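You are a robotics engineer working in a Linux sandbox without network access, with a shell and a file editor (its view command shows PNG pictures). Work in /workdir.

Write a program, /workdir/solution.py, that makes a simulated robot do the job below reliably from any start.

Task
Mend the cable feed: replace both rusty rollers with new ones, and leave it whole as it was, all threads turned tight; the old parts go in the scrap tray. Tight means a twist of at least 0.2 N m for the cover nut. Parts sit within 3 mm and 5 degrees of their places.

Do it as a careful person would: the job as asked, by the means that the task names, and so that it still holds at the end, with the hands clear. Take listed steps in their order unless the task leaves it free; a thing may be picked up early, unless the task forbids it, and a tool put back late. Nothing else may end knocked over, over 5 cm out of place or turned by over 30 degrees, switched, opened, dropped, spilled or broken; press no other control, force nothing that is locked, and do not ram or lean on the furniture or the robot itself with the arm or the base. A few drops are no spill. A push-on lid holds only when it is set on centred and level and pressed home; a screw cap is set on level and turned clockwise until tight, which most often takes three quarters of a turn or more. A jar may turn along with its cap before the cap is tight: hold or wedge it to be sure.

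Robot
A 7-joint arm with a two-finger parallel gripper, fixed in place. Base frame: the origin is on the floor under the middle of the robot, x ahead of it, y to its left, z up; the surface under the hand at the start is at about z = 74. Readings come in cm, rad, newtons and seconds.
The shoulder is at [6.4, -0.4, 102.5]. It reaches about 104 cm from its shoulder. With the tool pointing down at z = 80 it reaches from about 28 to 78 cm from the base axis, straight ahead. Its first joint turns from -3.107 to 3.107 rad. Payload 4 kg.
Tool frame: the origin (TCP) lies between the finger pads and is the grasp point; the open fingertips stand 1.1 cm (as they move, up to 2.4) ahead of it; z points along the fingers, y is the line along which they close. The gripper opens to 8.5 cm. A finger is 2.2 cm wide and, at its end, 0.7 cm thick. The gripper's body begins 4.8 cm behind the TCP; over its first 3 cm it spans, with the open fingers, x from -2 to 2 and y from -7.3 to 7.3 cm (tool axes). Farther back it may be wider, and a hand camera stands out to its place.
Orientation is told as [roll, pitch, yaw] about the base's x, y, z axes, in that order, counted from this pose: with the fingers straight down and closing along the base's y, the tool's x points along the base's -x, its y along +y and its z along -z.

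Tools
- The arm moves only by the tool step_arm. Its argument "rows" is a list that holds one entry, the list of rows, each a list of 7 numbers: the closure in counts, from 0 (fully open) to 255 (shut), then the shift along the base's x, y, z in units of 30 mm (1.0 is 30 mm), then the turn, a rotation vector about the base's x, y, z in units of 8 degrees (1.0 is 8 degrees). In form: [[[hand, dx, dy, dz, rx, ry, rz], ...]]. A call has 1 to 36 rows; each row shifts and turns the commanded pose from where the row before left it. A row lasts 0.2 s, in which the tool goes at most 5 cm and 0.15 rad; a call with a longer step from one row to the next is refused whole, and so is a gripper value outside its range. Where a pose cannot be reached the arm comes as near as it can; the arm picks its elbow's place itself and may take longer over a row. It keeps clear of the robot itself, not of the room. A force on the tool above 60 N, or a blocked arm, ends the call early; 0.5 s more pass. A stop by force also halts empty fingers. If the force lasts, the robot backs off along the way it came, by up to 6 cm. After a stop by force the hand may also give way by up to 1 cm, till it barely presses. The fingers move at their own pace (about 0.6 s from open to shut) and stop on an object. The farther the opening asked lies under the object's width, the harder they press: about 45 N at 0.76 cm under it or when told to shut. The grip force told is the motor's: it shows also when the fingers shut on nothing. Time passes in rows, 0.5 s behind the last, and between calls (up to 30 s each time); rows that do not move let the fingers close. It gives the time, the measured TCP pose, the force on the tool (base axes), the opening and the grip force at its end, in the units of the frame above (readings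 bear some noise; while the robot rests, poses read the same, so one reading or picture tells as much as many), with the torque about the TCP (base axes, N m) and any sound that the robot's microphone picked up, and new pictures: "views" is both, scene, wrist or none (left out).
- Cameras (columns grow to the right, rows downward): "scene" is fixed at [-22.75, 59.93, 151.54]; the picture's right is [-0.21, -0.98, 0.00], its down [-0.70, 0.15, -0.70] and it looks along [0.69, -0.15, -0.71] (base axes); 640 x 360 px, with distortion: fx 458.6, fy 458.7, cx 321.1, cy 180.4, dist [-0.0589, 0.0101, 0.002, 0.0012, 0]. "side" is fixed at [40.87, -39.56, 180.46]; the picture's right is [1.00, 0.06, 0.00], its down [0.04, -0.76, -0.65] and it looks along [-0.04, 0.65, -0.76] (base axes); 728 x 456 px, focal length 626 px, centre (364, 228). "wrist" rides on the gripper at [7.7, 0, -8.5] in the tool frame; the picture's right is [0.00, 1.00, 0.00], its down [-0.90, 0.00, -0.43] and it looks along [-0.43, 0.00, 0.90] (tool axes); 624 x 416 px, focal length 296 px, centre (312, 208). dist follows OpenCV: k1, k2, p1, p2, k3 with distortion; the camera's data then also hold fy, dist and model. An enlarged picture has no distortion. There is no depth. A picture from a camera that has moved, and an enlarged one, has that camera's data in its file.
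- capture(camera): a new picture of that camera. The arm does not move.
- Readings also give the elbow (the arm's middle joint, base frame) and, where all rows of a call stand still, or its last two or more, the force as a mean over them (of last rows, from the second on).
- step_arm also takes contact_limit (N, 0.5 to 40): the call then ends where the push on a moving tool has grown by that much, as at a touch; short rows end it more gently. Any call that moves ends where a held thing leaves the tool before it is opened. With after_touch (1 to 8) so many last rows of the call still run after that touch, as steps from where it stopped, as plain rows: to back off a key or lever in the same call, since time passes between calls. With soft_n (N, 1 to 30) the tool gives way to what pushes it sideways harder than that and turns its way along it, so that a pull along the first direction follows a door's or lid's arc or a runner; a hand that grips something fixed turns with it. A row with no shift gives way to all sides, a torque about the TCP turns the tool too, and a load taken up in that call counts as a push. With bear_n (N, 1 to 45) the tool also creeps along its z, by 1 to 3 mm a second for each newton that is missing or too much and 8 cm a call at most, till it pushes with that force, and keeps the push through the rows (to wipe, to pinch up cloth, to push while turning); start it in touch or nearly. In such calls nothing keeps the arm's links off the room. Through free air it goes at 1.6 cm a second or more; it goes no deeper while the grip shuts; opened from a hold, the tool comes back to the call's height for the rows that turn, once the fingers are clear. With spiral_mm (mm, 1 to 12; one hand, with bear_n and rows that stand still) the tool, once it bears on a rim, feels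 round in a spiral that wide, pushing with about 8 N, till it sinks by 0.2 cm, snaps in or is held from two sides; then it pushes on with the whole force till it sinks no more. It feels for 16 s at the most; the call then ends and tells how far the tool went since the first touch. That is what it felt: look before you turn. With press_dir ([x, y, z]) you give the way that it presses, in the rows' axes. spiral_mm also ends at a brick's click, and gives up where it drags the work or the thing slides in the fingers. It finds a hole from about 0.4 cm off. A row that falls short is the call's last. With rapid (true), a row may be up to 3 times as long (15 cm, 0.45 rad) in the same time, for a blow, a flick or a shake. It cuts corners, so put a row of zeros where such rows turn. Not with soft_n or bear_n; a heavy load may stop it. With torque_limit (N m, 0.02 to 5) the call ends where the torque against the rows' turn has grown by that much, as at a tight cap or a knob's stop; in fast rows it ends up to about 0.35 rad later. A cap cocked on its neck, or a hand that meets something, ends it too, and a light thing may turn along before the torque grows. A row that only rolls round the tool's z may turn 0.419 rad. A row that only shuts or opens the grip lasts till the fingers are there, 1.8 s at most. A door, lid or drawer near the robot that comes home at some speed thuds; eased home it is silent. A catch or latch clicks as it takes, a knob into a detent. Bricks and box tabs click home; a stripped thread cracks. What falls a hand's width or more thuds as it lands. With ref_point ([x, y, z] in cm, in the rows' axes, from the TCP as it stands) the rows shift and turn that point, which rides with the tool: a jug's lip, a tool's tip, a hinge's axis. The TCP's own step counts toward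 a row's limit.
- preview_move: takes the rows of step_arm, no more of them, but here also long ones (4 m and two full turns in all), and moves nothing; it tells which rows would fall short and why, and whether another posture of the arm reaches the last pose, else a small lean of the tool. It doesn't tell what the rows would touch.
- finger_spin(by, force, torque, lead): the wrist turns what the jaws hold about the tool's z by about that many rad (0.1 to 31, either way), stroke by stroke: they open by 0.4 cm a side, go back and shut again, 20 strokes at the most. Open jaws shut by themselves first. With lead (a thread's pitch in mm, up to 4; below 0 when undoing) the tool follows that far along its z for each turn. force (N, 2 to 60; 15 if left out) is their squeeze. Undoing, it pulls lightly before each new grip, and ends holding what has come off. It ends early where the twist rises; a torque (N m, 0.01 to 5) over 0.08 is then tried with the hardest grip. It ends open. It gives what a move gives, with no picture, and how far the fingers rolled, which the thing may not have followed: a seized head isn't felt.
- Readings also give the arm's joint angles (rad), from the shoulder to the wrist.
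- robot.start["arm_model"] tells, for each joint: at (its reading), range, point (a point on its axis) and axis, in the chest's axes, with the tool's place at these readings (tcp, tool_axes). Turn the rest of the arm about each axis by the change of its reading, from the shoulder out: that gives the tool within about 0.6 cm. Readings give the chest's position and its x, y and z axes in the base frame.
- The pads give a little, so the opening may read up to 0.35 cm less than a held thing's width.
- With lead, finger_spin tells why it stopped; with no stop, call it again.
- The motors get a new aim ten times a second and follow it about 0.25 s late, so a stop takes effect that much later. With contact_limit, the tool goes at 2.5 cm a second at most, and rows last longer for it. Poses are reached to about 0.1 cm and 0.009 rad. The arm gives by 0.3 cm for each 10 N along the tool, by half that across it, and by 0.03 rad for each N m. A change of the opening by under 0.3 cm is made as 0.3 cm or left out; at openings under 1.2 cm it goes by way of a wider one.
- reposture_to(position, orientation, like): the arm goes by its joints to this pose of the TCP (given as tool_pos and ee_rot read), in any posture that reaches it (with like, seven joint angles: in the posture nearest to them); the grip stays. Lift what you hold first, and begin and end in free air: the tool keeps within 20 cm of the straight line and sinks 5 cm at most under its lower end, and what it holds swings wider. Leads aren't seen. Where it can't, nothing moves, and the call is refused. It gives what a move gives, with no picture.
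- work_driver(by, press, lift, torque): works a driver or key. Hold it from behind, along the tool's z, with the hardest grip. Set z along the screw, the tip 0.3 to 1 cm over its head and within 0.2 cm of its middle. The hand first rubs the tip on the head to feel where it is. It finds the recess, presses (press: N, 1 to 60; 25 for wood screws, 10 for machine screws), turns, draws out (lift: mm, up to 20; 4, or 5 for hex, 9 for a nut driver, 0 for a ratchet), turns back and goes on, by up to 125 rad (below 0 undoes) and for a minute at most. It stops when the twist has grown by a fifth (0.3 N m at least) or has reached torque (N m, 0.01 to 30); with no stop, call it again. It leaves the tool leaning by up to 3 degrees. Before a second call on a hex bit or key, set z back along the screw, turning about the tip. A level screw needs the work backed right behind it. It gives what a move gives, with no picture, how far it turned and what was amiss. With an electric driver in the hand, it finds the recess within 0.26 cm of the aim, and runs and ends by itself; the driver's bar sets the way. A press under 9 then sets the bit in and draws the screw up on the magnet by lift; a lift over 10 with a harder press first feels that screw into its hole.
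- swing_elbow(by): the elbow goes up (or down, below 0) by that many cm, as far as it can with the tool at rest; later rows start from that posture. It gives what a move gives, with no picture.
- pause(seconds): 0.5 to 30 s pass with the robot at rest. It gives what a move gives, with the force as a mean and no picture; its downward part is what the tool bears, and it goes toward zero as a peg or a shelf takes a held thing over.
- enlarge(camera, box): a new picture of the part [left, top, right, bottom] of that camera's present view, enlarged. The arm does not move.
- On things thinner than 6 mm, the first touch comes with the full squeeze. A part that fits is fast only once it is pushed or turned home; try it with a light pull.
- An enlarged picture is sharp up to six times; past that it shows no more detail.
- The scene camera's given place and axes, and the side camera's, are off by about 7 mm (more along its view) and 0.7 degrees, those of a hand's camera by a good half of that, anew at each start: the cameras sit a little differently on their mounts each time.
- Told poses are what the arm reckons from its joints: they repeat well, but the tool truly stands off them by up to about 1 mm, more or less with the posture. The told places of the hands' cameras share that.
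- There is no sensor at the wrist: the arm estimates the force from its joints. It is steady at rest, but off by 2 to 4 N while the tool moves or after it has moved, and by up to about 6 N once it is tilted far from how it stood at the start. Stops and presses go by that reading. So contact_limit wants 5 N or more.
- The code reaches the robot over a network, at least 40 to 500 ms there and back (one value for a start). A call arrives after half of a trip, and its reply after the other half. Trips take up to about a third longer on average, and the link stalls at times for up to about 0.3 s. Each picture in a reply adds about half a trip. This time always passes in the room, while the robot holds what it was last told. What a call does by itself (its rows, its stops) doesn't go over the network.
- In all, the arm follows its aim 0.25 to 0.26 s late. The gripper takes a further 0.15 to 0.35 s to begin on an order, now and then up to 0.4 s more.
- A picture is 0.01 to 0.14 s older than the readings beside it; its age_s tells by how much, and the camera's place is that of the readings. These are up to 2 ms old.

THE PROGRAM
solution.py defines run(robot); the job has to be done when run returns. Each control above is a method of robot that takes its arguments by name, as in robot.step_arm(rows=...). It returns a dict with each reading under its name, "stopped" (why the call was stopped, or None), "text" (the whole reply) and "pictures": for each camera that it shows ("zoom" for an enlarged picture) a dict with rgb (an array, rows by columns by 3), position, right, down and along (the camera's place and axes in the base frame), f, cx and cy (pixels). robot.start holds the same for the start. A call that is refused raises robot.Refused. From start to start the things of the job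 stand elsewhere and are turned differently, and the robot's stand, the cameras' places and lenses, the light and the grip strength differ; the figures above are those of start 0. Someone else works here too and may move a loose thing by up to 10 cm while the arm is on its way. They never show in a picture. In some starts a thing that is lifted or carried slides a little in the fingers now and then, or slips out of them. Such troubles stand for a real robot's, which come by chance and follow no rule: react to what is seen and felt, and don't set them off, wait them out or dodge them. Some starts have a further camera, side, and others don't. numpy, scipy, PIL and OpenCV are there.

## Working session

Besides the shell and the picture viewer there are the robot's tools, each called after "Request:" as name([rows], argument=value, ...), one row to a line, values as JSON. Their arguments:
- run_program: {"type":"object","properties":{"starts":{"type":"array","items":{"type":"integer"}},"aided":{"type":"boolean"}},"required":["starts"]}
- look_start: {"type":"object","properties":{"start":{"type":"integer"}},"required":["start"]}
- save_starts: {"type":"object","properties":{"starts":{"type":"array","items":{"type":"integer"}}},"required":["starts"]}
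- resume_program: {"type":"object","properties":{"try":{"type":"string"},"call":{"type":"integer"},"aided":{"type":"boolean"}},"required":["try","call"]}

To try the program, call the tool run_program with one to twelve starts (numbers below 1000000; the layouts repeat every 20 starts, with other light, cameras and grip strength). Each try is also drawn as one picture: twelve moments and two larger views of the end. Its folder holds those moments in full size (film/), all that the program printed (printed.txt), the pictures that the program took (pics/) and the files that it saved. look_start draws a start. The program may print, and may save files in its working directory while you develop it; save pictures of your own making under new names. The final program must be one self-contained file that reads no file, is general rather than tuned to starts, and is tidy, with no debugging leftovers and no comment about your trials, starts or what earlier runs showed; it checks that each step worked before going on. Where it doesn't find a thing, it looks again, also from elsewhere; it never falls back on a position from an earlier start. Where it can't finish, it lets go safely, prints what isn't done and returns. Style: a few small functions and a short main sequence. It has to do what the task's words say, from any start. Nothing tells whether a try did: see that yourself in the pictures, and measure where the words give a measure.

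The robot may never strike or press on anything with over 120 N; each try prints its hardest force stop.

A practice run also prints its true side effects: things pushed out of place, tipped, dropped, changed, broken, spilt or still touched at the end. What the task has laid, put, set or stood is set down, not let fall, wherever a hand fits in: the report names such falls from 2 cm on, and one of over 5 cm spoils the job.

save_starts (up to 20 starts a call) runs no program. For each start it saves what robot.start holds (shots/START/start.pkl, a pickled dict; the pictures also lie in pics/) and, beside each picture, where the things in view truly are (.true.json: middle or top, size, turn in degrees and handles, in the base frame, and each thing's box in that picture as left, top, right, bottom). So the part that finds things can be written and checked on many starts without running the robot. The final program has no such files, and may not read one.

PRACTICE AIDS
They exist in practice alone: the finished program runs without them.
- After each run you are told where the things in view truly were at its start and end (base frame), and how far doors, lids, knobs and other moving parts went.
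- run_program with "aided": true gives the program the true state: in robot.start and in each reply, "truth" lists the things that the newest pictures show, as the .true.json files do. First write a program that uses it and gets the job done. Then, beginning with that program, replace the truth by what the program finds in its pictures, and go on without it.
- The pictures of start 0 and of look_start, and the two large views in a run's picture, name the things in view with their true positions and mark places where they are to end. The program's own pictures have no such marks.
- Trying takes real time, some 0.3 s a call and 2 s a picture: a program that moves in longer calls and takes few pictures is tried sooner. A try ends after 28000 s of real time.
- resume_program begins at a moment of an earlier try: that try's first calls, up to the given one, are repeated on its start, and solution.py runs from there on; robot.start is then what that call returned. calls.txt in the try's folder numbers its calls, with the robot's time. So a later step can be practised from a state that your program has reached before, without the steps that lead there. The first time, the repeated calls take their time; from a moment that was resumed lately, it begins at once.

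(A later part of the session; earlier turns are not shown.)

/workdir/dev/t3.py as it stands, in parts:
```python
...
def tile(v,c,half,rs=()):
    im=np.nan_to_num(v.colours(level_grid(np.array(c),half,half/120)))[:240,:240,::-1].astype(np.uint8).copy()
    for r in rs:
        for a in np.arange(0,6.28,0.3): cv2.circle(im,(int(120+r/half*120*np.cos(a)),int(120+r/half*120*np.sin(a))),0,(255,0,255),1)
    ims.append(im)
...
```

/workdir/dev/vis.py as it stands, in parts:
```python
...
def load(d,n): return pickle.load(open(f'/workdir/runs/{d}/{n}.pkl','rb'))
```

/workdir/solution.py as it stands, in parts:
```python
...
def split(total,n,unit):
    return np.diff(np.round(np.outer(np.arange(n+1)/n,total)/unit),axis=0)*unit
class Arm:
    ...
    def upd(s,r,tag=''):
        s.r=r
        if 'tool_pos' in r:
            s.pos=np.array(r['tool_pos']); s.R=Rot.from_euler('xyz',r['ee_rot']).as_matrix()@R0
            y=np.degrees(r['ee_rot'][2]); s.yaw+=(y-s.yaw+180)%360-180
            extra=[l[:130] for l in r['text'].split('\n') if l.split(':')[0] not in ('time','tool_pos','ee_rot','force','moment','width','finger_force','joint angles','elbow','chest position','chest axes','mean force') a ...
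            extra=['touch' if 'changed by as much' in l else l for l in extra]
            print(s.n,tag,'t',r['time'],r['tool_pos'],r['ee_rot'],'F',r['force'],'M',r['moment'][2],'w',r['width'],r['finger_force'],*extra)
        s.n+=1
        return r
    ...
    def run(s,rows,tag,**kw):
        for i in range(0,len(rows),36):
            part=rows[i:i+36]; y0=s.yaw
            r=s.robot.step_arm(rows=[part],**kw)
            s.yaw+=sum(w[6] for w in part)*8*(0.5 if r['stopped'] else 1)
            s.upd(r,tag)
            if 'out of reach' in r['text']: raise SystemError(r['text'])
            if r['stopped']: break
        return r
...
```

View /workdir/tmp/m.png

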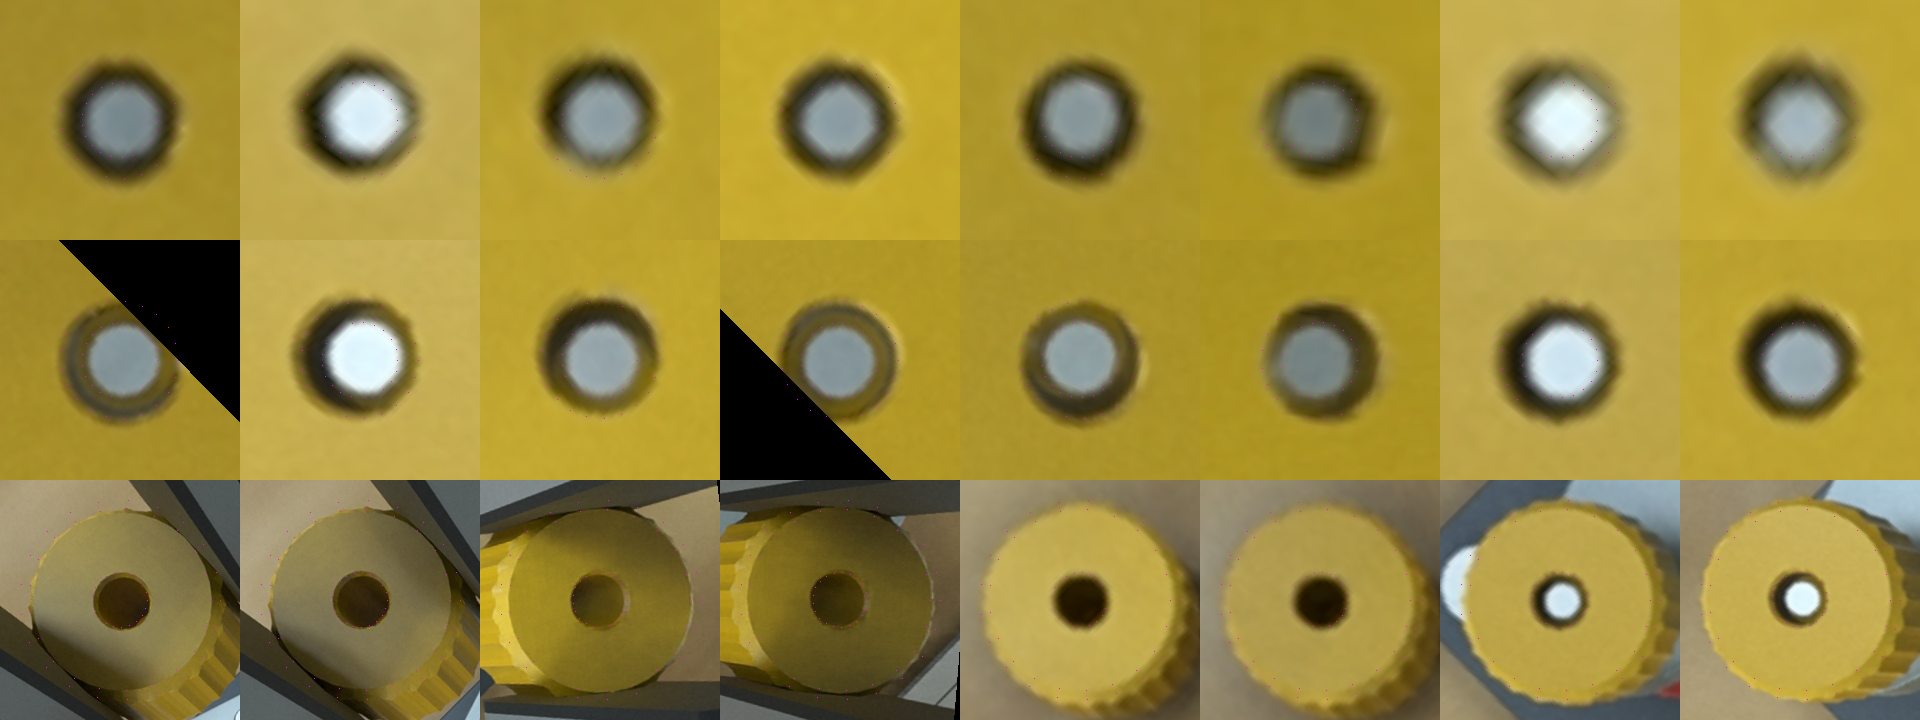

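```bash
cd /workdir && python3 - <<'E'
import pickle,numpy as np
for k in (0,7,13):
    s=pickle.load(open(f'shots/{k}/start.pkl','rb'))
    if k==0: print(s['arm_model'])
    print(s['chest position'],s['chest axes'])
for k in range(20):
    s=pickle.load(open(f'shots/{k}/start.pkl','rb')); m=s['arm_model']
    j=m['joints'] if 'joints' in m else m
    print(k,j[0]['point'],j[1]['point'],s['chest position'],list(s['pictures']),s['joint angles'][6])
E
grep -n "spin" runs/010_start8/printed.txt | cut -c1-420; grep -n "spiral\|sank\|felt" runs/009_start8/printed.txt | cut -c1-420
```

```text
{'at': [0.82397, 0.27437, -0.00733, 1.56259, 0.00314, 1.30306, 2.31012], 'range': [[-3.05433, 3.05433], [-2.19911, 2.19911], [-3.05433, 3.05433], [0.03491, 2.53073], [-3.05433, 3.05433], [-2.04204, 2.04204], [-3.05433, 3.05433]], 'point': [[6.0, 0.0, -12.84], [6.39, -0.37, 0.0], [10.73, 3.38, 20.25], [14.13, 8.0, 40.5], [27.21, 23.28, 35.03], [34.09, 30.85, 32.24], [34.1, 30.87, 15.5]], 'axis': [[0.0, 0.0, 1.0], [-0.7338, 0.6793, 0.0], [-0.184, -0.1988, -0.9626], [-0.7386, 0.6742, 0.002], [-0.6501, -0.7129, 0.2629], [-0.7391, 0.6736, -0.001], [-0.0019, -0.0005, 1.0]], 'slides': [False, False, False, False, False, False, False], 'tcp': [34.13, 30.88, 1.29], 'tool_axes': [[-1.0, -0.0003, -0.0019], [-0.0003, 1.0, 0.0005], [0.0019, 0.0005, -1.0]]}
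[-0.0, 0.0, 102.48] [[1.0, 0.0002, 0.0], [-0.0002, 1.0, 0.0], [0.0, 0.0, 1.0]]
[-0.01, -0.01, 102.49] [[1.0, 0.0002, 0.0], [-0.0002, 1.0, 0.0], [0.0, 0.0, 1.0]]
[0.02, 0.01, 102.47] [[1.0, 0.0, 0.0], [0.0, 1.0, 0.0], [0.0, 0.0, 1.0]]
2:1 spin t 561.4 [49.25, 27.83, 82.87] [0.004, 0.004, -2.957] F [1.8, 1.4, -2.2] M -0.07 w 3.72 0.2 fingers rolled: 3.438 strokes: 3 stopped: the twist at the wrist rose to the torque asked for
6:3 spin t 576.7 [49.23, 27.82, 82.79] [0.0, 0.009, 2.857] F [1.5, 1.1, -1.6] M 0.0 w 3.6 0.0 fingers rolled: 0.297 strokes: 2 stopped: the twist at the wrist rose to the torque asked for
13:13 hand 255 t 436.4 [45.58, 31.37, 82.81] [0.003, 0.0, -2.356] F [0.7, 1.5, -0.7] M -0.12 w 3.0 53.6 the tool went since the first touch: [-0.33, -0.04, -2.21] stopped in row 3: it sank and bears again, or is held from two sides; the commanded pose is now the measured oneTraceback (most recent call last):
  File "<stdin>", line 9, in <module>
KeyError: 0
```

```bash
cd /workdir && cat > src/main.py <<'E'
"""Mends the cable feed: both rusty rollers go to the scrap tray and new ones take their places.

Lengths are in cm and angles in degrees, in the base frame. Every part shows concentric rings on
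its top; the wrist camera finds them on the bench, on the feed and between the fingers.
"""
from collections import namedtuple
from functools import partial
from itertools import combinations

import cv2
import numpy as np
from scipy import ndimage
from scipy.optimize import least_squares
from scipy.spatial.transform import Rotation

UP = np.array([0.0, 0.0, 1.0])
LEVEL = Rotation.identity()
TRIES = 5

# The robot.
SHOULDER = np.array([6.0, 0.0, 102.5])
ARM_REACH, HAND_LENGTH, FULL_OPENING = 71.5, 31.3, 8.5
FINGER_OUTLINE = np.array([(x, y, 0) for x in (-1.1, 1.1) for y in (-4.5, -3, 3, 4.5)])
HAND_OUTLINE = np.array([(-10, -3, 0), (-10, 3, 0), (-2, -7, 0), (-2, 7, 0), (2, -7, 0), (2, 7, 0)])

# The bench and the feed. Heights count from the bench; the feed's u axis runs through its studs.
ROUGH_BENCH_Z = 74.0
TRAVEL_HEIGHT, SURVEY_HEIGHT = 13.0, 28.0
STUD_U, STUD_HEIGHT, ROLLER_HEIGHT, COVER_HEIGHT = 5.2, 7.68, 5.1, 8.4
PLATE_HALF_SIZE = np.array([8.8, 4.5])
THREAD_PITCH, THREAD_LENGTH, STROKE = 0.1, 0.6, 280
TIGHT_TORQUE = 0.45
TRAY_SIZE, TRAY_RIM, TRAY_FLOOR = np.array([14.0, 11.0]), 2.8, 0.4


class Mishap(Exception):
    """A step did not go as it should."""


# ---------------------------------------------------------------- colours and parts

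def tint(colours):
    """Redness and yellowness, both regardless of brightness."""
    logs = np.log(colours + 4)
    return logs[..., 0] - logs[..., 1], logs[..., 1] - logs[..., 2]


def tinted(redness, yellowness):
    """A test for colours whose tint lies within the two ranges."""
    def test(colours):
        red, yellow = tint(colours)
        return (redness[0] < red) & (red < redness[1]) & (yellowness[0] < yellow) & (yellow < yellowness[1])
    return test


is_yellow = tinted((-0.1, 0.5), (0.58, 9))
is_red = tinted((0.8, 9), (-9, 0.45))
is_rust = tinted((0.28, 1.0), (-0.1, 0.8))
is_green = tinted((-9, -0.25), (0, 9))
is_grey = tinted((-0.25, 0.16), (-0.3, 0.18))


def is_wood(colours):
    red, yellow = tint(colours)
    return (red + yellow > 0.24) & (red < 0.38) & (yellow < 0.62)


# grip: the TCP over the part's top; depth: how far the part slides down into its seat;
# rings: (sideways shift, height over the top, radius); colour holds between the radii of band.
Part = namedtuple("Part", "name height width grip depth rings colour band")
NUT = Part("nut", 1.5, 2.46, 1.15, 0.9, ((0, 0, 0.33), (0, 0, 1.15)), is_yellow, (0.45, 1.0))
ROLLER = Part("new roller", 1.7, 3.15, 0.95, 1.9, ((0, 0, 0.757), (0, 0, 1.178)), is_grey, (0.55, 1.45))
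RUSTY = ROLLER._replace(name="rusty roller", colour=is_rust, band=(1.25, 1.5))
COVER = Part("cover", 3.0, 3.0, 0.45, 2.3,
             ((0, 0, 1.18), (0, 0, 1.41), (-STUD_U, -2.25, 0.45), (STUD_U, -2.25, 0.45)), is_grey, (1.3, 2.3))


# ---------------------------------------------------------------- geometry

def yawed(angle):
    return Rotation.from_euler("z", angle, degrees=True)


def heading(vector):
    return np.degrees(np.arctan2(vector[1], vector[0]))


def nearest_angle(angle, to, period=360):
    return to + (angle - to + period / 2) % period - period / 2


def apart(a, b):
    """Horizontal distance."""
    return np.linalg.norm((a - b)[..., :2], axis=-1)


def at_height(point, z):
    return np.array([point[0], point[1], z])


def easy_yaw(point):
    """The yaw that puts the wrist joint in the middle of its range."""
    return heading(point - SHOULDER) - 180


def upright(point, yaw):
    """The hand's orientation: straight down, or leaning outward where the point is too far for that."""
    rise = point[2] + HAND_LENGTH - SHOULDER[2]
    missing = apart(point, SHOULDER) - np.sqrt(ARM_REACH ** 2 - rise ** 2)
    axis = yawed(easy_yaw(point)).apply([0, 1, 0])
    return Rotation.from_rotvec(axis * np.arcsin(np.clip(missing / HAND_LENGTH, 0, 0.6))) * yawed(yaw)


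def plane_grid(centre, half, step, turn=LEVEL):
    ticks = np.arange(-round(half / step), round(half / step) + 1) * step
    return centre + np.stack(np.meshgrid(ticks, ticks, [0.0]), axis=-1)[:, :, 0] @ turn.as_matrix().T


# ---------------------------------------------------------------- pictures

class View:
    """A picture together with the pose of its camera."""

    def __init__(self, picture, position, axes):
        self.rgb = picture["rgb"].astype(np.float32)
        self.position, self.axes = position, axes
        self.focal, self.centre = picture["f"], np.array([picture["cx"], picture["cy"]]) - 0.5

    def pixels(self, points):
        local = (points - self.position) @ self.axes
        return local[..., :2] / np.maximum(local[..., 2:], 1e-3) * self.focal + self.centre

    def colours(self, grid):
        """The colours seen at a grid of points; NaN outside the picture."""
        pixels = self.pixels(grid).astype(np.float32)
        return cv2.remap(self.rgb, pixels, None, cv2.INTER_LINEAR, borderValue=(np.nan,) * 3)


def told_pose(picture):
    return np.array(picture["position"]), np.array([picture[axis] for axis in ("right", "down", "along")]).T


def correlate(image, kernel):
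    return cv2.filter2D(np.float32(image), -1, kernel, borderType=cv2.BORDER_CONSTANT)


def ring_score(colours, radii, step):
    """For each cell of a grid, how well edges run round it at all of the radii (1 at best)."""
    image = cv2.GaussianBlur(np.log(colours + 10), (0, 0), 0.8)
    slope = np.nan_to_num(cv2.Sobel(image, -1, 1, 0) + 1j * cv2.Sobel(image, -1, 0, 1)) / 8
    edges = (slope ** 2).sum(2) / ((abs(slope) ** 2).sum(2) + 0.03 ** 2)
    offset = plane_grid(0, max(radii) + 2 * step, step) @ [1, 1j, 0]
    scores = []
    for radius in radii:
        weight = np.exp(-((abs(offset) - radius) / step) ** 2)
        kernel = np.exp(2j * np.angle(offset)) * weight / weight.sum()
        scores.append(correlate(edges.real, kernel.real) + correlate(edges.imag, kernel.imag))
    return np.min(scores, axis=0)


def part_score(view, part, grid):
    """For each point of a grid, how much it looks like the middle of the part's top."""
    step = np.linalg.norm(grid[0, 1] - grid[0, 0])
    colours = view.colours(grid)
    radius = apart(plane_grid(0, part.band[1], step), 0)
    band = (part.band[0] < radius) & (radius < part.band[1])
    coloured = correlate(part.colour(colours), band / band.sum()) > 0.55
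    return ring_score(colours, [ring[2] for ring in part.rings[:2]], step) * coloured


def spot(view, part, around, reach):
    """The tops of such parts seen at the height of a point and within reach of it, the nearest first."""
    grid = plane_grid(around, reach + 2.5, 0.06 if reach < 10 else 0.1)
    score = part_score(view, part, grid)
    peaks = (score > 0.4) & (score == ndimage.maximum_filter(score, 21)) & (apart(grid, around) <= reach)
    return sorted(grid[peaks], key=partial(apart, around))


def cover_turn(view, top, turn):
    """Of the cover's two possible orientations the one nearer to turn, found from its stud holes."""
    shift, height, radius = COVER.rings[-1]
    grid = plane_grid(top + turn.apply(height * UP), 6.6, 0.06, turn)
    score = ndimage.gaussian_filter(ring_score(view.colours(grid), [radius], 0.06), 2)
    angles = np.radians(np.arange(-90, 90, 0.5))
    holes = np.array([np.cos(angles), -np.sin(angles)]) * shift / 0.06
    match = sum(ndimage.map_coordinates(score, len(score) // 2 + side * holes, order=1) for side in (-1, 1))
    return turn * Rotation.from_rotvec(angles[match.argmax()] * UP)


def fit_rings(view, part, top, turn, slack):
    """Refines a part's pose on the edges of its rings. slack: how freely it shifts (3) and turns (3)."""
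    angle = np.tile(np.linspace(0, 2 * np.pi, 60, endpoint=False), len(part.rings))
    outward = np.c_[np.cos(angle), np.sin(angle), 0 * angle]
    shift, height, radius = np.repeat(part.rings, 60, axis=0).T
    middle = np.c_[0 * shift, shift, height]

    def pose(change):
        return top + (change * slack)[:3], turn * Rotation.from_rotvec((change * slack)[3:], degrees=True)

    def misfit(change, rays):
        origin, axes = pose(change)
        eye, rays = axes.inv().apply(view.position - origin), axes.inv().apply(rays)
        hits = eye + rays * ((height - eye[2]) / rays[:, 2])[:, None]
        return np.r_[np.linalg.norm(hits - middle, axis=1) - radius, 0.01 * change]

    change = np.zeros(6)
    for reach in (0.2, 0.12, 0.08):
        origin, axes = pose(change)
        spokes = middle[:, None] + outward[:, None] * (radius[:, None] + np.linspace(-reach, reach, 41))[..., None]
        spokes = origin + spokes @ axes.as_matrix().T
        slope = ndimage.gaussian_filter1d(np.sqrt(view.colours(spokes)), 0.3 / reach, axis=1, order=1)
        edges = spokes[np.arange(len(spokes)), np.nan_to_num(np.linalg.norm(slope, axis=2)).argmax(1)]
        change = least_squares(misfit, change, args=(edges - view.position,), loss="cauchy", f_scale=0.02).x
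    return pose(change)


def standing_pose(view, part, top, yaw):
    """The exact top and yaw of a part that stands level at about this place."""
    turn = cover_turn(view, top, yawed(yaw)) if part is COVER else yawed(yaw)
    top, turn = fit_rings(view, part, top, turn, (0.5, 0.5, 0, 0, 0, 5 * (part is COVER)))
    return top, heading(turn.apply([1, 0, 0]))


def stud_tip(view, nut_top):
    """The middle of the steel stud in a yellow nut, which is all that holds blue there."""
    grid = plane_grid(nut_top, 0.6, 0.02)
    blue = np.nan_to_num(view.colours(grid)[..., 2]) * (apart(grid, nut_top) < 0.6)
    weight = np.maximum(blue - (blue.max() + np.median(blue)) / 2, 0) ** 0.5 + 1e-9
    return np.average(grid.reshape(-1, 3), axis=0, weights=weight.ravel())


def red_bearing(start):
    """The direction from the shoulder in which the first pictures show red, the feed's colour."""
    grid = plane_grid(at_height(SHOULDER, ROUGH_BENCH_Z + 3), 80, 0.5)
    red = np.concatenate([grid[is_red(View(picture, *told_pose(picture)).colours(grid))]
                          for picture in start["pictures"].values()])
    return heading((np.median(red, axis=0) if len(red) else np.array(start["tool_pos"])) - SHOULDER)


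# ---------------------------------------------------------------- the arm

class Arm:
    """The robot with its hand camera. Moves start from the measured pose, so errors do not add up."""

    def __init__(self, robot):
        self.robot, self.closure, self.held = robot, 0.0, None
        self.read(robot.start)
        position, axes = told_pose(robot.start["pictures"]["wrist"])
        self.mount = self.turn.inv().apply(position - self.at), self.turn.inv() * Rotation.from_matrix(axes)

    def read(self, reply):
        self.at, self.turn = np.array(reply["tool_pos"]), Rotation.from_euler("xyz", reply["ee_rot"])
        self.width = reply["width"]
        if self.held and not self.grips(self.held):
            part, self.held = self.held, None
            raise Mishap(f"the {part.name} slipped out of the fingers")
        return reply

    def grips(self, part):
        return abs(self.width - part.width) < 0.25

    @property
    def yaw(self):
        return self.angles(self.at, self.turn)[2]

    @staticmethod
    def angles(at, turn):
        roll, pitch, yaw = turn.as_euler("xyz", degrees=True)
        return np.array([roll, pitch, nearest_angle(yaw, easy_yaw(at))])

    def follow(self, poses, **options):
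        """Goes through the poses, one row each. Tells whether a limit among the options stopped it."""
        rows, at, turn = [], self.at, self.turn
        for next_at, next_turn in poses:
            shift, spin = np.round(next_at - at, 2), np.round((next_turn * turn.inv()).as_rotvec(), 3)
            at, turn = at + shift, Rotation.from_rotvec(spin) * turn
            rows.append(np.r_[self.closure, shift / 3, np.degrees(spin) / 8].tolist())
        for first in range(0, len(rows), 36):
            reply = self.read(self.robot.step_arm(rows=[rows[first:first + 36]], **options))
            if reply["stopped"] and options:
                return True
            if reply["stopped"] or "out of reach" in reply["text"]:
                raise Mishap("the arm could not follow its path")
        return False

    def move(self, at, turn=None, pace=4.0, **options):
        turn = self.turn if turn is None else turn
        first, last = self.angles(self.at, self.turn), self.angles(at, turn)
        count = int(max(np.linalg.norm(at - self.at) / pace, np.linalg.norm(last - first) / 7.5)) + 1
        turns = Rotation.from_euler("xyz", np.linspace(first, last, count + 1)[1:], degrees=True)
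        return self.follow(zip(np.linspace(self.at, at, count + 1)[1:], turns), **options)

    def go(self, at, yaw):
        self.move(at, upright(at, yaw))

    def feel(self, at, turn=None):
        """Moves slowly and tells whether it met something."""
        return self.move(at, turn, pace=0.25, contact_limit=7)

    def roll(self, angle, rise=0.0, **options):
        shares = np.linspace(0, 1, int(abs(angle) / 22) + 2)[1:]
        return self.follow([(self.at + share * rise * UP, yawed(share * angle) * self.turn) for share in shares],
                           **options)

    def stay(self, rows=1, **options):
        return self.read(self.robot.step_arm(rows=[[[self.closure, 0, 0, 0, 0, 0, 0]] * rows], **options))

    def open(self, width):
        closure, self.held = float(255 * (1 - width / FULL_OPENING)), None
        if abs(closure - self.closure) > 1:
            self.closure = closure
            self.stay()

    def shut(self, part):
        self.closure = 255.0
        self.stay()
        if not self.grips(part):
            raise Mishap(f"the fingers did not close on the {part.name}")

    def unwind(self, at):
        """Goes to a pose in free air by the joints, with the elbow up and the wrist joint centred."""
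        yaw = nearest_angle(easy_yaw(at), 0)
        like = [float(np.radians(heading(at - SHOULDER))), 0.3, 0, 1.55, 0, 1.3, 0]
        self.read(self.robot.reposture_to(position=at.tolist(), orientation=[0, 0, float(np.radians(yaw))], like=like))

    def view(self, picture):
        return View(picture, self.at + self.turn.apply(self.mount[0]), (self.turn * self.mount[1]).as_matrix())

    def look(self):
        return self.view(self.stay(views="wrist")["pictures"]["wrist"])

    def hold(self):
        """Where the held part's top sits in the hand and how it is turned there."""
        part = self.held
        self.stay()
        expected = self.at - self.turn.apply(part.grip * UP)
        box = [110, 116, 514, 385] if part is COVER else [192, 176, 432, 336]
        view = self.view(self.robot.enlarge(camera="wrist", box=box)["pictures"]["zoom"])
        matches = []
        for pitch in range(-24, 25, 6):
            turn = self.turn * Rotation.from_euler("y", pitch, degrees=True)
            grid = plane_grid(expected, 4, 0.07, turn)
            score = part_score(view, part, grid)
            matches.append((score.max(), grid.reshape(-1, 3)[score.argmax()], turn))
        score, top, turn = max(matches, key=lambda match: match[0])
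        if score < 0.25:
            raise Mishap(f"the {part.name} does not sit properly in the fingers")
        turn = cover_turn(view, top, turn) if part is COVER else turn
        top, turn = fit_rings(view, part, top, turn, (0.5, 0.5, 0.5, 0.5, 10, 5 * (part is COVER)))
        return self.turn.inv().apply(top - self.at), self.turn.inv() * turn

    def calibrate(self, sightings, studs):
        """Corrects the camera's mount so that all sightings of the two stud tips agree; returns the tips."""
        offset, axes = self.mount
        at, turns, rays, index = (np.array(column) for column in zip(*sightings))
        turns = Rotation.from_quat(turns)

        def mount(x):
            return offset + x[:3], axes * Rotation.from_rotvec(x[3:6], degrees=True)

        def tips(x):
            return np.c_[x[6:10].reshape(2, 2), np.full(2, x[10])]

        def misfit(x):
            eyes, sights = at + turns.apply(mount(x)[0]), (turns * mount(x)[1]).apply(rays)
            miss = eyes + sights * ((x[10] - eyes[:, 2]) / sights[:, 2])[:, None] - tips(x)[index]
            return np.r_[miss[:, :2].ravel(), apart(*tips(x)) - 2 * STUD_U, 0.05 * x[:6],
                         0.2 * (x[10] - ROUGH_BENCH_Z - STUD_HEIGHT)]

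        first = least_squares(misfit, np.r_[np.zeros(6), studs[:, :2].ravel(), studs[0, 2]])
        fit = least_squares(misfit, first.x, loss="cauchy", f_scale=0.04)
        if len(sightings) < 8 or np.median(abs(fit.fun)) > 0.05:
            raise Mishap("the views of the feed do not agree")
        self.mount = mount(fit.x)
        return tips(fit.x)


# ---------------------------------------------------------------- the bench

class Bench:
    """The feed's frame, and a map of where the bench around it is bare."""
    HALF, STEP = 50, 0.4

    def __init__(self, studs):
        self.origin = studs.mean(0) - STUD_HEIGHT * UP
        self.yaw = nearest_angle(heading(np.cross(studs[1] - studs[0], UP)), easy_yaw(self.origin), 180)
        self.turn = yawed(self.yaw + 90)
        self.grid = plane_grid(self.origin, self.HALF, self.STEP)
        self.bare = np.zeros(self.grid.shape[:2], bool)

    def point(self, u, v, height):
        """u runs along the studs, v away from the robot."""
        return self.origin + self.turn.apply([u, v, height])

    def local(self, points):
        return (points - self.origin) @ self.turn.as_matrix()

    def above(self, point, height):
        return at_height(point, self.origin[2] + height)

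    def note(self, view):
        """Updates the map. The lower half of a picture may show the fingers, so it can only add bare bench."""
        colours = view.colours(self.grid)
        plain_sight = np.isfinite(colours[..., 0]) & (view.pixels(self.grid)[..., 1] < view.centre[1])
        self.bare = is_wood(colours) | (self.bare & ~plain_sight)

    def sample(self, field, points):
        cells = (points - self.origin)[..., 1::-1] / self.STEP + len(field) // 2
        return ndimage.map_coordinates(field, np.moveaxis(cells, -1, 0), order=1, mode="nearest")

    def room(self, points, apart_from=None):
        """The distance to the nearest thing on the bench, or to its edge."""
        taken = ndimage.binary_opening(~self.bare, np.ones((2, 2)), border_value=1)
        if apart_from is not None:
            taken &= apart(self.grid, apart_from) > 2.4
        return self.sample(ndimage.distance_transform_edt(~taken) * self.STEP, points)

    def headroom(self, points):
        """The distance to whatever is large enough to be tall; below zero over it."""
        core = ndimage.distance_transform_edt(~self.bare) * self.STEP > 7.5
        return self.sample(ndimage.distance_transform_edt(~core) * self.STEP - 7.5, points)

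    def is_loose(self, point):
        """Whether a thing seen here lies on the bench, rather than on the feed or in the background."""
        return self.headroom(point[None])[0] > 0 and (abs(self.local(point)[:2]) > PLATE_HALF_SIZE).any()

    def clear_yaw(self, point):
        """The yaw that keeps fingers, hand and camera clearest of the things around a point."""
        twists = np.arange(-150, 151, 10)
        turns = yawed(easy_yaw(point) + twists[:, None]).as_matrix().transpose(0, 2, 1)
        fingers = np.maximum(1.0 - self.room(point + FINGER_OUTLINE @ turns, point), 0).sum(1)
        hand = np.maximum(2.0 - self.headroom(point + HAND_OUTLINE @ turns), 0).sum(1)
        return easy_yaw(point) + twists[(2 * fingers + hand + 0.02 * abs(twists)).argmin()]

    def parking(self, part, near):
        """A bare place for a part, on the robot's side of the feed and close to a point."""
        ends = np.outer([-4.5, 0, 4.5] if part is COVER else [0], self.turn.apply([1, 0, 0]))
        room = self.room(self.grid[:, :, None] + ends).min(2)
        handy = (self.local(self.grid)[..., 1] < 0) & (abs(apart(self.grid, SHOULDER) - 50) < 17)
        merit = np.where(handy & (room > 3.6), np.minimum(room, 5.5) - 0.08 * apart(self.grid, near), -np.inf)
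        if not np.isfinite(merit.max()):
            raise Mishap(f"there is no free place for the {part.name}")
        return self.grid.reshape(-1, 3)[merit.argmax()] + part.height * UP

    def tray(self, view):
        """The middle, yaw and size of the largest green patch on the bench, or None."""
        grid = plane_grid(self.origin + TRAY_RIM * UP, self.HALF, 0.2)
        green = ndimage.binary_opening(is_green(view.colours(grid)), iterations=2)
        labels, count = ndimage.label(ndimage.binary_dilation(green, iterations=8))
        areas = np.bincount(labels[green], minlength=count + 1)
        if areas.max() < 300:
            return None
        middle, size, yaw = cv2.minAreaRect(np.float32(grid[green & (labels == areas.argmax())][:, :2]))
        return self.above(middle, TRAY_FLOOR), yaw + 90 * (size[1] > size[0]), np.sort(size)[::-1]


# ---------------------------------------------------------------- the job

class Job:
    def __init__(self, robot):
        self.robot, self.arm, self.bench = robot, Arm(robot), None
        self.last_seen = {NUT: [], ROLLER: [], RUSTY: [], COVER: []}
        self.tray_place, self.pins, self.scrapped, self.tight = None, [], [], set()

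    # ------------------------------------------------ getting about and looking

    def travel(self, point, yaw, height=TRAVEL_HEIGHT):
        """Goes over a point. Behind the feed stands the leaflet, so long ways and turns pass in front of it."""
        arm, bench = self.arm, self.bench
        goal = bench.above(point, height)
        if arm.at[2] < min(goal[2], bench.origin[2] + TRAVEL_HEIGHT) - 0.5:
            arm.go(bench.above(arm.at, TRAVEL_HEIGHT), arm.yaw)
        if apart(goal, arm.at) > 3 or abs(nearest_angle(yaw - arm.yaw, 0)) > 20:
            for end, end_yaw in ((arm.at, arm.yaw), (goal, yaw)):
                u, v, end_height = bench.local(end)
                if v > 3:
                    arm.go(bench.point(u, 0, end_height), end_yaw)
        arm.go(goal, yaw)

    def look(self):
        view = self.arm.look()
        if not self.arm.held:
            self.bench.note(view)
        return view

    def survey(self):
        """Yields views that together cover the bench: first one round, then more from other places."""
        for u, v, twist in ((0, -2, 0), (-18, -2, -90), (18, -2, 90), (-15, -8, 0), (15, -8, 0),
                            (-28, 0, -60), (6, -6, -90), (-6, -6, 90), (26, 0, 60)):
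            self.travel(self.bench.point(u, v, 0), self.bench.yaw + twist, SURVEY_HEIGHT)
            yield self.look()

    def loose(self, view, part, around, reach):
        return [top for top in spot(view, part, self.bench.above(around, part.height), reach)
                if self.bench.is_loose(top)]

    def seated(self, part, top, yaw, within=0.25):
        """Whether the part is seen at this place on the feed."""
        self.travel(top, yaw)
        return bool(spot(self.look(), part, top, within))

    def likely_places(self, part):
        while self.last_seen[part]:
            yield self.last_seen[part].pop()
        for view in self.survey():
            yield from self.loose(view, part, self.bench.origin, 45)

    def find(self, part):
        """Looks for a part on the bench until it is seen from right above; returns its top and a yaw to take it."""
        for place in self.likely_places(part):
            self.travel(place, self.bench.yaw if part is COVER else self.bench.clear_yaw(place))
            view = self.look()
            for top in self.loose(view, part, place, 12):
                return standing_pose(view, part, top, self.bench.yaw if part is COVER else self.bench.clear_yaw(top))
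        raise Mishap(f"no {part.name} is to be seen on the bench")

    def tray_places(self):
        for _ in range(3):
            if self.tray_place is not None:
                yield self.tray_place
        for view in self.survey():
            tray = self.bench.tray(view)
            if tray:
                yield tray[:2]

    def find_tray(self):
        """Looks at the whole tray from above and notes what lies in it; returns its middle and yaw."""
        for middle, yaw in self.tray_places():
            yaw = nearest_angle(yaw, easy_yaw(middle), 180)
            self.travel(middle + yawed(yaw).apply([4, 0, 0]), yaw, 20)
            view = self.look()
            tray = self.bench.tray(view)
            self.tray_place = tray and tray[:2]
            if tray and (abs(tray[2] - TRAY_SIZE - 0.3) < 1.2).all():
                middle, yaw = self.tray_place
                self.scrapped = [top for top in spot(view, RUSTY, middle + RUSTY.height * UP, 7)
                                 if (abs(yawed(-yaw).apply(top - middle)[:2]) < TRAY_SIZE / 2).all()]
                return middle, nearest_angle(yaw, easy_yaw(middle), 180)
        raise Mishap("the scrap tray is not to be seen")

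    # ------------------------------------------------ taking and putting

    def straddle(self, part, top, yaw, gap):
        """Lowers the open fingers round a part from above it."""
        grip = top + part.grip * UP
        self.arm.open(part.width + gap)
        self.arm.move(grip + 2.2 * UP, upright(grip, yaw))
        if self.arm.feel(grip, upright(grip, yaw)):
            raise Mishap(f"the fingers met something over the {part.name}")

    def lift(self, part):
        """Draws a gripped part straight up out of its seat. Tells whether it came free."""
        if self.arm.move(self.arm.at + (part.depth + 0.8) * UP, pace=0.4, contact_limit=12):
            return False
        self.arm.held = part
        return True

    def take(self, part, top, yaw, gap):
        self.straddle(part, top, yaw, gap)
        self.arm.shut(part)
        if not self.lift(part):
            raise Mishap(f"the {part.name} did not come free")

    def pick(self, part):
        """Takes a part from the bench. It may have been moved, so the last look is from close by."""
        for _ in range(TRIES):
            self.arm.open(part.width + 1.6)
            top, yaw = self.find(part)
            self.last_seen[part].append(top)
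            self.travel(top, yaw)
            self.arm.go(top + (part.grip + 4.5) * UP, yaw)
            view = self.arm.look()
            for top in spot(view, part, top, 1.5):
                return self.take(part, *standing_pose(view, part, top, yaw), gap=1.6)
        raise Mishap(f"the {part.name} is not where it was seen")

    def lower(self, top, yaw, depth, hold):
        """Lowers the held part, level, till it touches. Returns the TCP's height at which it is home."""
        offset, tilt = hold
        turn = yawed(yaw) * tilt.inv()
        home = top - turn.apply(offset)
        self.arm.move(home + (depth + 1.6) * UP, turn)
        self.arm.move(home + (depth + 0.6) * UP, turn)
        self.arm.feel(self.arm.at - (depth + 0.9) * UP)
        return home[2]

    def set_down(self, top, yaw):
        """Stands the held part on the bench or in the tray."""
        part = self.arm.held
        self.travel(top, yaw)
        home = self.lower(top, yaw, 0.4, self.arm.hold())
        if self.arm.at[2] > home + 0.7:
            raise Mishap(f"something is in the way of the {part.name}")
        self.arm.open(part.width + 1.0)

    def park(self):
        part = self.arm.held
        top = self.bench.parking(part, self.arm.at)
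        self.bench.bare &= apart(self.bench.grid, top) > part.width / 2
        self.set_down(top, self.bench.yaw if part is COVER else self.bench.clear_yaw(top))
        self.last_seen[part].append(top)
        self.travel(top, self.arm.yaw)
        self.look()

    def fit(self, part, top, yaw):
        """Fetches a part and slides it onto its pin or studs."""
        self.pick(part)
        self.travel(top, yaw)
        offset, tilt = self.arm.hold()
        if tilt.apply(UP)[2] < np.cos(np.radians(7)) or abs(offset[0]) > 0.7:
            raise Mishap(f"the {part.name} sits askew in the fingers")
        home = self.lower(top, yaw, part.depth, (offset, tilt))
        if self.arm.at[2] > home + 0.3:
            self.arm.stay(3, bear_n=8, spiral_mm=4)
        if abs(self.arm.at[2] - home) > 0.35:
            raise Mishap(f"the {part.name} did not slide home")
        self.arm.open(part.width + 0.8)

    def let_go(self):
        """Puts down whatever the hand holds and raises it clear."""
        for _ in range(3):
            try:
                if self.arm.held:
                    self.park()
                self.arm.open(max(self.arm.width + 0.8, 3.4) if self.arm.closure == 255 else self.arm.width)
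                if self.bench:
                    self.travel(self.arm.at, self.arm.yaw)
                return
            except (Mishap, self.robot.Refused) as mishap:
                print("While letting go:", mishap)

    # ------------------------------------------------ the steps

    def glimpse_feed(self):
        """Sweeps the camera over the bench till it sees two nuts with the cover's boss between them."""
        bearing = red_bearing(self.robot.start)
        for swing, radius in ((0, 55), (0, 45), (20, 50), (-20, 50), (45, 45), (-45, 45)):
            place = at_height(SHOULDER + yawed(bearing + swing).apply([radius, 0, 0]), ROUGH_BENCH_Z + 35)
            self.arm.unwind(place)
            view = self.arm.look()
            for nuts in combinations(spot(view, NUT, at_height(place, ROUGH_BENCH_Z + STUD_HEIGHT), 40), 2):
                boss = np.mean(nuts, axis=0) + (COVER_HEIGHT - STUD_HEIGHT) * UP
                if abs(apart(*nuts) - 2 * STUD_U) < 0.8 and spot(view, COVER, boss, 1):
                    return np.array(nuts)
        raise Mishap("the feed is not to be seen")

    def find_feed(self):
        """Finds the studs and calibrates the hand camera on them, from all sides, two heights and leaning."""
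        arm, studs, sightings = self.arm, self.glimpse_feed(), []
        rough = Bench(studs)
        for twist, lean, over in ((0, 0, 17), (-120, 0, 8), (-45, 0, 6), (0, -22, 8), (0, 22, 8), (45, 0, 6), (120, 0, 8)):
            turn = yawed(rough.yaw + twist) * Rotation.from_euler("x", lean, degrees=True)
            arm.move(studs.mean(0) + turn.apply(over * UP), turn)
            view = arm.look()
            for index, stud in enumerate(studs):
                for top in spot(view, NUT, stud, 2):
                    sightings.append((arm.at, arm.turn.as_quat(), (stud_tip(view, top) - view.position) @ view.axes, index))
        self.bench = Bench(arm.calibrate(sightings, studs))

    def find_supplies(self):
        """Maps the bench and notes the tray and the new rollers."""
        rollers = self.last_seen[ROLLER]
        for count, view in enumerate(self.survey(), 1):
            for top in self.loose(view, ROLLER, self.bench.origin, 45):
                if all(apart(top, known) > 2.5 for known in rollers):
                    rollers.append(top)
            tray = self.bench.tray(view)
            if tray and (self.tray_place is None or tray[2].prod() > 0.9 * TRAY_SIZE.prod()):
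                self.tray_place = tray[:2]
            if count >= 3 and len(rollers) >= 2 and self.tray_place:
                return
        raise Mishap("the tray or the new rollers are not to be seen")

    def stud(self, side):
        return self.bench.point(side * STUD_U, 0, STUD_HEIGHT)

    def nut_on(self, side):
        return self.seated(NUT, self.stud(side) + 0.3 * UP, self.bench.yaw, within=0.6)

    def nut_top(self, side):
        """Looks how high the nut stands on its stud."""
        stud = self.stud(side)
        self.travel(stud, self.arm.yaw)
        view = self.look()
        for seen in spot(view, NUT, stud, 0.8):
            seen, _ = standing_pose(view, NUT, seen, 0)
            ray = seen - view.position
            return at_height(stud, stud[2] + ray[2] * (stud - seen)[:2] @ ray[:2] / (ray[:2] @ ray[:2]))
        raise Mishap("there is no nut on the stud")

    def regrip_nut(self, stud, twist):
        self.arm.open(NUT.width + 0.85)
        self.arm.roll(easy_yaw(stud) + twist - self.arm.yaw)
        if apart(self.arm.at, stud) > 0.06:
            self.arm.move(at_height(stud, self.arm.at[2]), yawed(self.arm.yaw))
        self.arm.shut(NUT)

    def remove_nut(self, side):
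        stud, rise = self.stud(side), THREAD_PITCH * STROKE / 360
        self.travel(stud, easy_yaw(stud) - STROKE / 2)
        self.straddle(NUT, self.nut_top(side), self.arm.yaw, gap=0.85)
        self.arm.shut(NUT)
        for stroke in range(1, 14):
            self.arm.roll(STROKE, rise)
            if stroke * rise > THREAD_LENGTH and self.lift(NUT):
                return self.park()
            self.regrip_nut(stud, -STROKE / 2)
        raise Mishap("the nut did not come off")

    def remove_cover(self):
        top = self.bench.point(0, 0, COVER_HEIGHT)
        self.travel(top, self.bench.yaw)
        self.take(COVER, top, self.bench.yaw, gap=1.4)
        self.park()

    def cover_on(self):
        return self.seated(COVER, self.bench.point(0, 0, COVER_HEIGHT), self.bench.yaw)

    def find_rusty(self):
        middle = self.bench.point(0, 0, ROLLER_HEIGHT)
        for twist in (0, 50, -50):
            self.travel(middle + yawed(self.bench.yaw + twist).apply([3, 0, 0]), self.bench.yaw + twist)
            view = self.look()
            self.pins = [standing_pose(view, RUSTY, top, 0)[0] for top in spot(view, RUSTY, middle, 3)]
            if len(self.pins) == 2:
                return
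        raise Mishap("two rusty rollers are not to be seen")

    def pin_pose(self, index):
        """A roller's place, and the yaw at which the fingers pass its neighbours."""
        top = self.pins[index]
        return top, nearest_angle(heading(top - self.bench.origin), easy_yaw(top), 180)

    def scrap_roller(self, index):
        if self.seated(RUSTY, *self.pin_pose(index), within=0.6):
            self.take(RUSTY, *self.pin_pose(index), gap=0.75)
        else:
            self.pick(RUSTY)
        middle, yaw = self.find_tray()
        slots = middle + yawed(yaw).apply([(x, 0, RUSTY.height) for x in (-2.5, 2.5, -4.2, 4.2)])
        self.set_down(max(slots, key=lambda slot: min([4.5] + [apart(slot, top) for top in self.scrapped])), yaw)

    def in_tray(self, count):
        self.find_tray()
        return len(self.scrapped) >= count

    def tighten_nut(self, side):
        """Runs the nut down with long strokes of the wrist, then turns it tight against a torque limit."""
        arm, stud = self.arm, self.stud(side)
        self.travel(stud, easy_yaw(stud) + STROKE / 2)
        self.straddle(NUT, self.nut_top(side), arm.yaw, gap=0.85)
        for _ in range(7):
            self.regrip_nut(stud, STROKE / 2)
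            if arm.roll(-STROKE, -THREAD_PITCH * STROKE / 360, torque_limit=TIGHT_TORQUE):
                break
        self.regrip_nut(stud, 0)
        for _ in range(3):
            reply = arm.read(self.robot.finger_spin(by=12, force=30, lead=10 * THREAD_PITCH, torque=TIGHT_TORQUE))
            arm.closure = 255 * (1 - arm.width / FULL_OPENING)
            if "rose to the torque" in reply["text"]:
                return self.tight.add(side)
        raise Mishap("the nut did not come tight")

    def nut_tight(self, side):
        return side in self.tight and self.nut_top(side)[2] < self.stud(side)[2] + THREAD_LENGTH / 2

    def steps(self):
        """Each step's name, its action, and the check that it has worked (None: the action checks itself)."""
        yield "find the feed", self.find_feed, None
        yield "find the tray and the new rollers", self.find_supplies, None
        for side in (-1, 1):
            yield "take off a nut", partial(self.remove_nut, side), lambda side=side: not self.nut_on(side)
        yield "take off the cover", self.remove_cover, lambda: not self.cover_on()
        yield "find the rusty rollers", self.find_rusty, None
        for index in (0, 1):
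            yield "scrap a rusty roller", partial(self.scrap_roller, index), partial(self.in_tray, index + 1)
        for index in (0, 1):
            yield ("fit a new roller", lambda index=index: self.fit(ROLLER, *self.pin_pose(index)),
                   lambda index=index: self.seated(ROLLER, *self.pin_pose(index)))
        yield ("fit the cover", lambda: self.fit(COVER, self.bench.point(0, 0, COVER_HEIGHT), self.bench.yaw),
               self.cover_on)
        for side in (-1, 1):
            yield ("put on a nut", lambda side=side: self.fit(NUT, self.stud(side) + THREAD_LENGTH * UP, self.bench.yaw),
                   partial(self.nut_on, side))
            yield "tighten a nut", partial(self.tighten_nut, side), partial(self.nut_tight, side)

    def achieve(self, name, action, check):
        """Repeats an action till its check holds."""
        for _ in range(TRIES):
            try:
                try:
                    action()
                    if check is None:
                        return True
                except (Mishap, self.robot.Refused) as mishap:
                    print(f"{name}: {mishap}")
                    self.let_go()
                if check and check():
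                    return True
            except (Mishap, self.robot.Refused) as mishap:
                print(f"{name}: {mishap}")
        return False


def run(robot):
    job = Job(robot)
    steps = list(job.steps())
    while steps and job.achieve(*steps[0]):
        steps.pop(0)
    job.let_go()
    print("Not done: " + ", ".join(name for name, *_ in steps) if steps else "The feed is mended.")
E
cat > dev/wrap.py <<'E'


# ======== development wrapper (not part of the final program)
import pickle as _pk, time as _tm, traceback as _tb
np.set_printoptions(precision=2, suppress=True, legacy='1.25', linewidth=200)
_LOG = []; _OUT = []; _T = [0.0, 0]; _print = print
def _say(*a): _OUT.append('%6.1f #%d ' % tuple(_T) + ' '.join(str(x) for x in a))
def print(*a): _say('PRINT', *a); _print('%.0f' % _T[0], *a)
class _Proxy:
    def __init__(s, robot):
        s._r = robot; s.start = robot.start; s.Refused = robot.Refused; s._keep('start', {}, robot.start)
    def _keep(s, name, kw, r):
        q = dict(r); q['pictures'] = {k: {**p, 'rgb': cv2.imencode('.png', p['rgb'][:, :, ::-1])[1]} for k, p in (r.get('pictures') or {}).items()}
        _LOG.append((name, kw, q)); _T[:] = [r.get('time', _T[0]), len(_LOG) - 1]
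        if 'tool_pos' in r:
            extra = [l[:150] for l in r['text'].split('\n') if l.split(':')[0] not in ('time','tool_pos','ee_rot','force','moment','width','finger_force','joint angles','elbow','chest position','chest axes','mean force') and not l.startswith('joints allow')]
            extra = ['TOUCH' if 'changed by as much' in l else l for l in extra]
            _say('   .', name[:6], len(kw['rows'][0]) if 'rows' in kw else '', {k: v for k, v in kw.items() if k not in ('rows', 'like', 'position', 'orientation')} or '', r['tool_pos'], np.degrees(r['ee_rot']).round(1), 'F', r['force'], 'Mz', r['moment'][2], 'w', r['width'], r['finger_force'], *extra)
    def __getattr__(s, name):
        f = getattr(s._r, name)
        def call(**kw):
            try: r = f(**kw)
            except s.Refused as e:
                _LOG.append((name, kw, {'refused': str(e)})); _say('REFUSED', name, e); raise
            s._keep(name, kw, r); return r
        return call
def _fmt(x):
    if isinstance(x, Part): return x.name
    if isinstance(x, Rotation): return 'R' + str(x.as_euler('xyz', degrees=True).round(1))
    if isinstance(x, (list, tuple)): return '(' + ','.join(map(_fmt, x[:6])) + ')'
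    if isinstance(x, float): return '%.2f' % x
    if isinstance(x, (np.ndarray, int, bool, str, type(None), np.bool_)): return str(x).replace('\n', '')[:90]
    return '_'
def _trace(owner, name):
    f = getattr(owner, name) if owner else globals()[name]
    def g(*a, **k):
        r = f(*a, **k); _say(name, *[_fmt(x) for x in a if _fmt(x) != '_'], '->', _fmt(r)); return r
    setattr(owner, name, g) if owner else globals().__setitem__(name, g)
for _o, _ns in ((None, 'spot standing_pose red_bearing'), (Arm, 'hold'), (Bench, 'tray parking clear_yaw'), (Job, 'achieve lower nut_top glimpse_feed')):
    for _n in _ns.split(): _trace(_o, _n)
_cal = Arm.calibrate
def _calibrate(s, sightings, studs):
    m = s.mount; r = _cal(s, sightings, studs)
    res = []
    for at, q, ray, i in sightings:
        t = Rotation.from_quat(q); e = at + t.apply(s.mount[0]); d = (t * s.mount[1]).apply(ray); res.append(apart(e + d * (r[0, 2] - e[2]) / d[2], r[i]))
    _say('calibrate', len(sightings), r.ravel(), 'sep', apart(*r).round(3), 'dmount', s.mount[0] - m[0], (m[1].inv() * s.mount[1]).as_rotvec(degrees=True), 'res', np.array(res)); return r
Arm.calibrate = _calibrate
_run = run
def run(robot):
    try: _run(_Proxy(robot))
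    except Exception: _say('CRASH', _tb.format_exc()); _print(_tb.format_exc()[-600:])
    finally:
        _pk.dump(_LOG, open('log.pkl', 'wb')); open('log.txt', 'w').write('\n'.join(_OUT) + '\n')
E
cat > dev/build.sh <<'E'
#!/bin/bash
# usage: build.sh [extra file]
cd /workdir && cat src/main.py dev/wrap.py $1 > solution.py && python3 -c "import solution"
E
chmod +x dev/build.sh
cat > dev/front.py <<'E'
_steps = Job.steps
Job.steps = lambda s: list(_steps(s))[:2]
E
dev/build.sh dev/front.py && python3 - <<'E'
import pickle,json,glob,numpy as np
import solution as S
for k in range(20):
    s=pickle.load(open(f'shots/{k}/start.pkl','rb'))
    c=[t['centre'] for f in glob.glob(f'shots/{k}/pics/*.true.json') for t in json.load(open(f))['things'] if t['name']=='feed cover'][0]
    print(k,round(S.red_bearing(s)),round(S.heading(np.array(c)-S.SHOULDER)),end=' | ')
E
```

```text
0 47 55 | 1 42 44 | 2 36 33 | 3 40 44 | 4 52 53 | 5 39 40 | 6 37 34 | 7 41 44 | 8 39 39 | 9 42 44 | 10 41 40 | 11 50 50 | 12 42 44 | 13 35 35 | 14 43 44 | 15 52 44 | 16 39 40 | 17 35 33 | 18 42 44 | 19 31 35 | 
```

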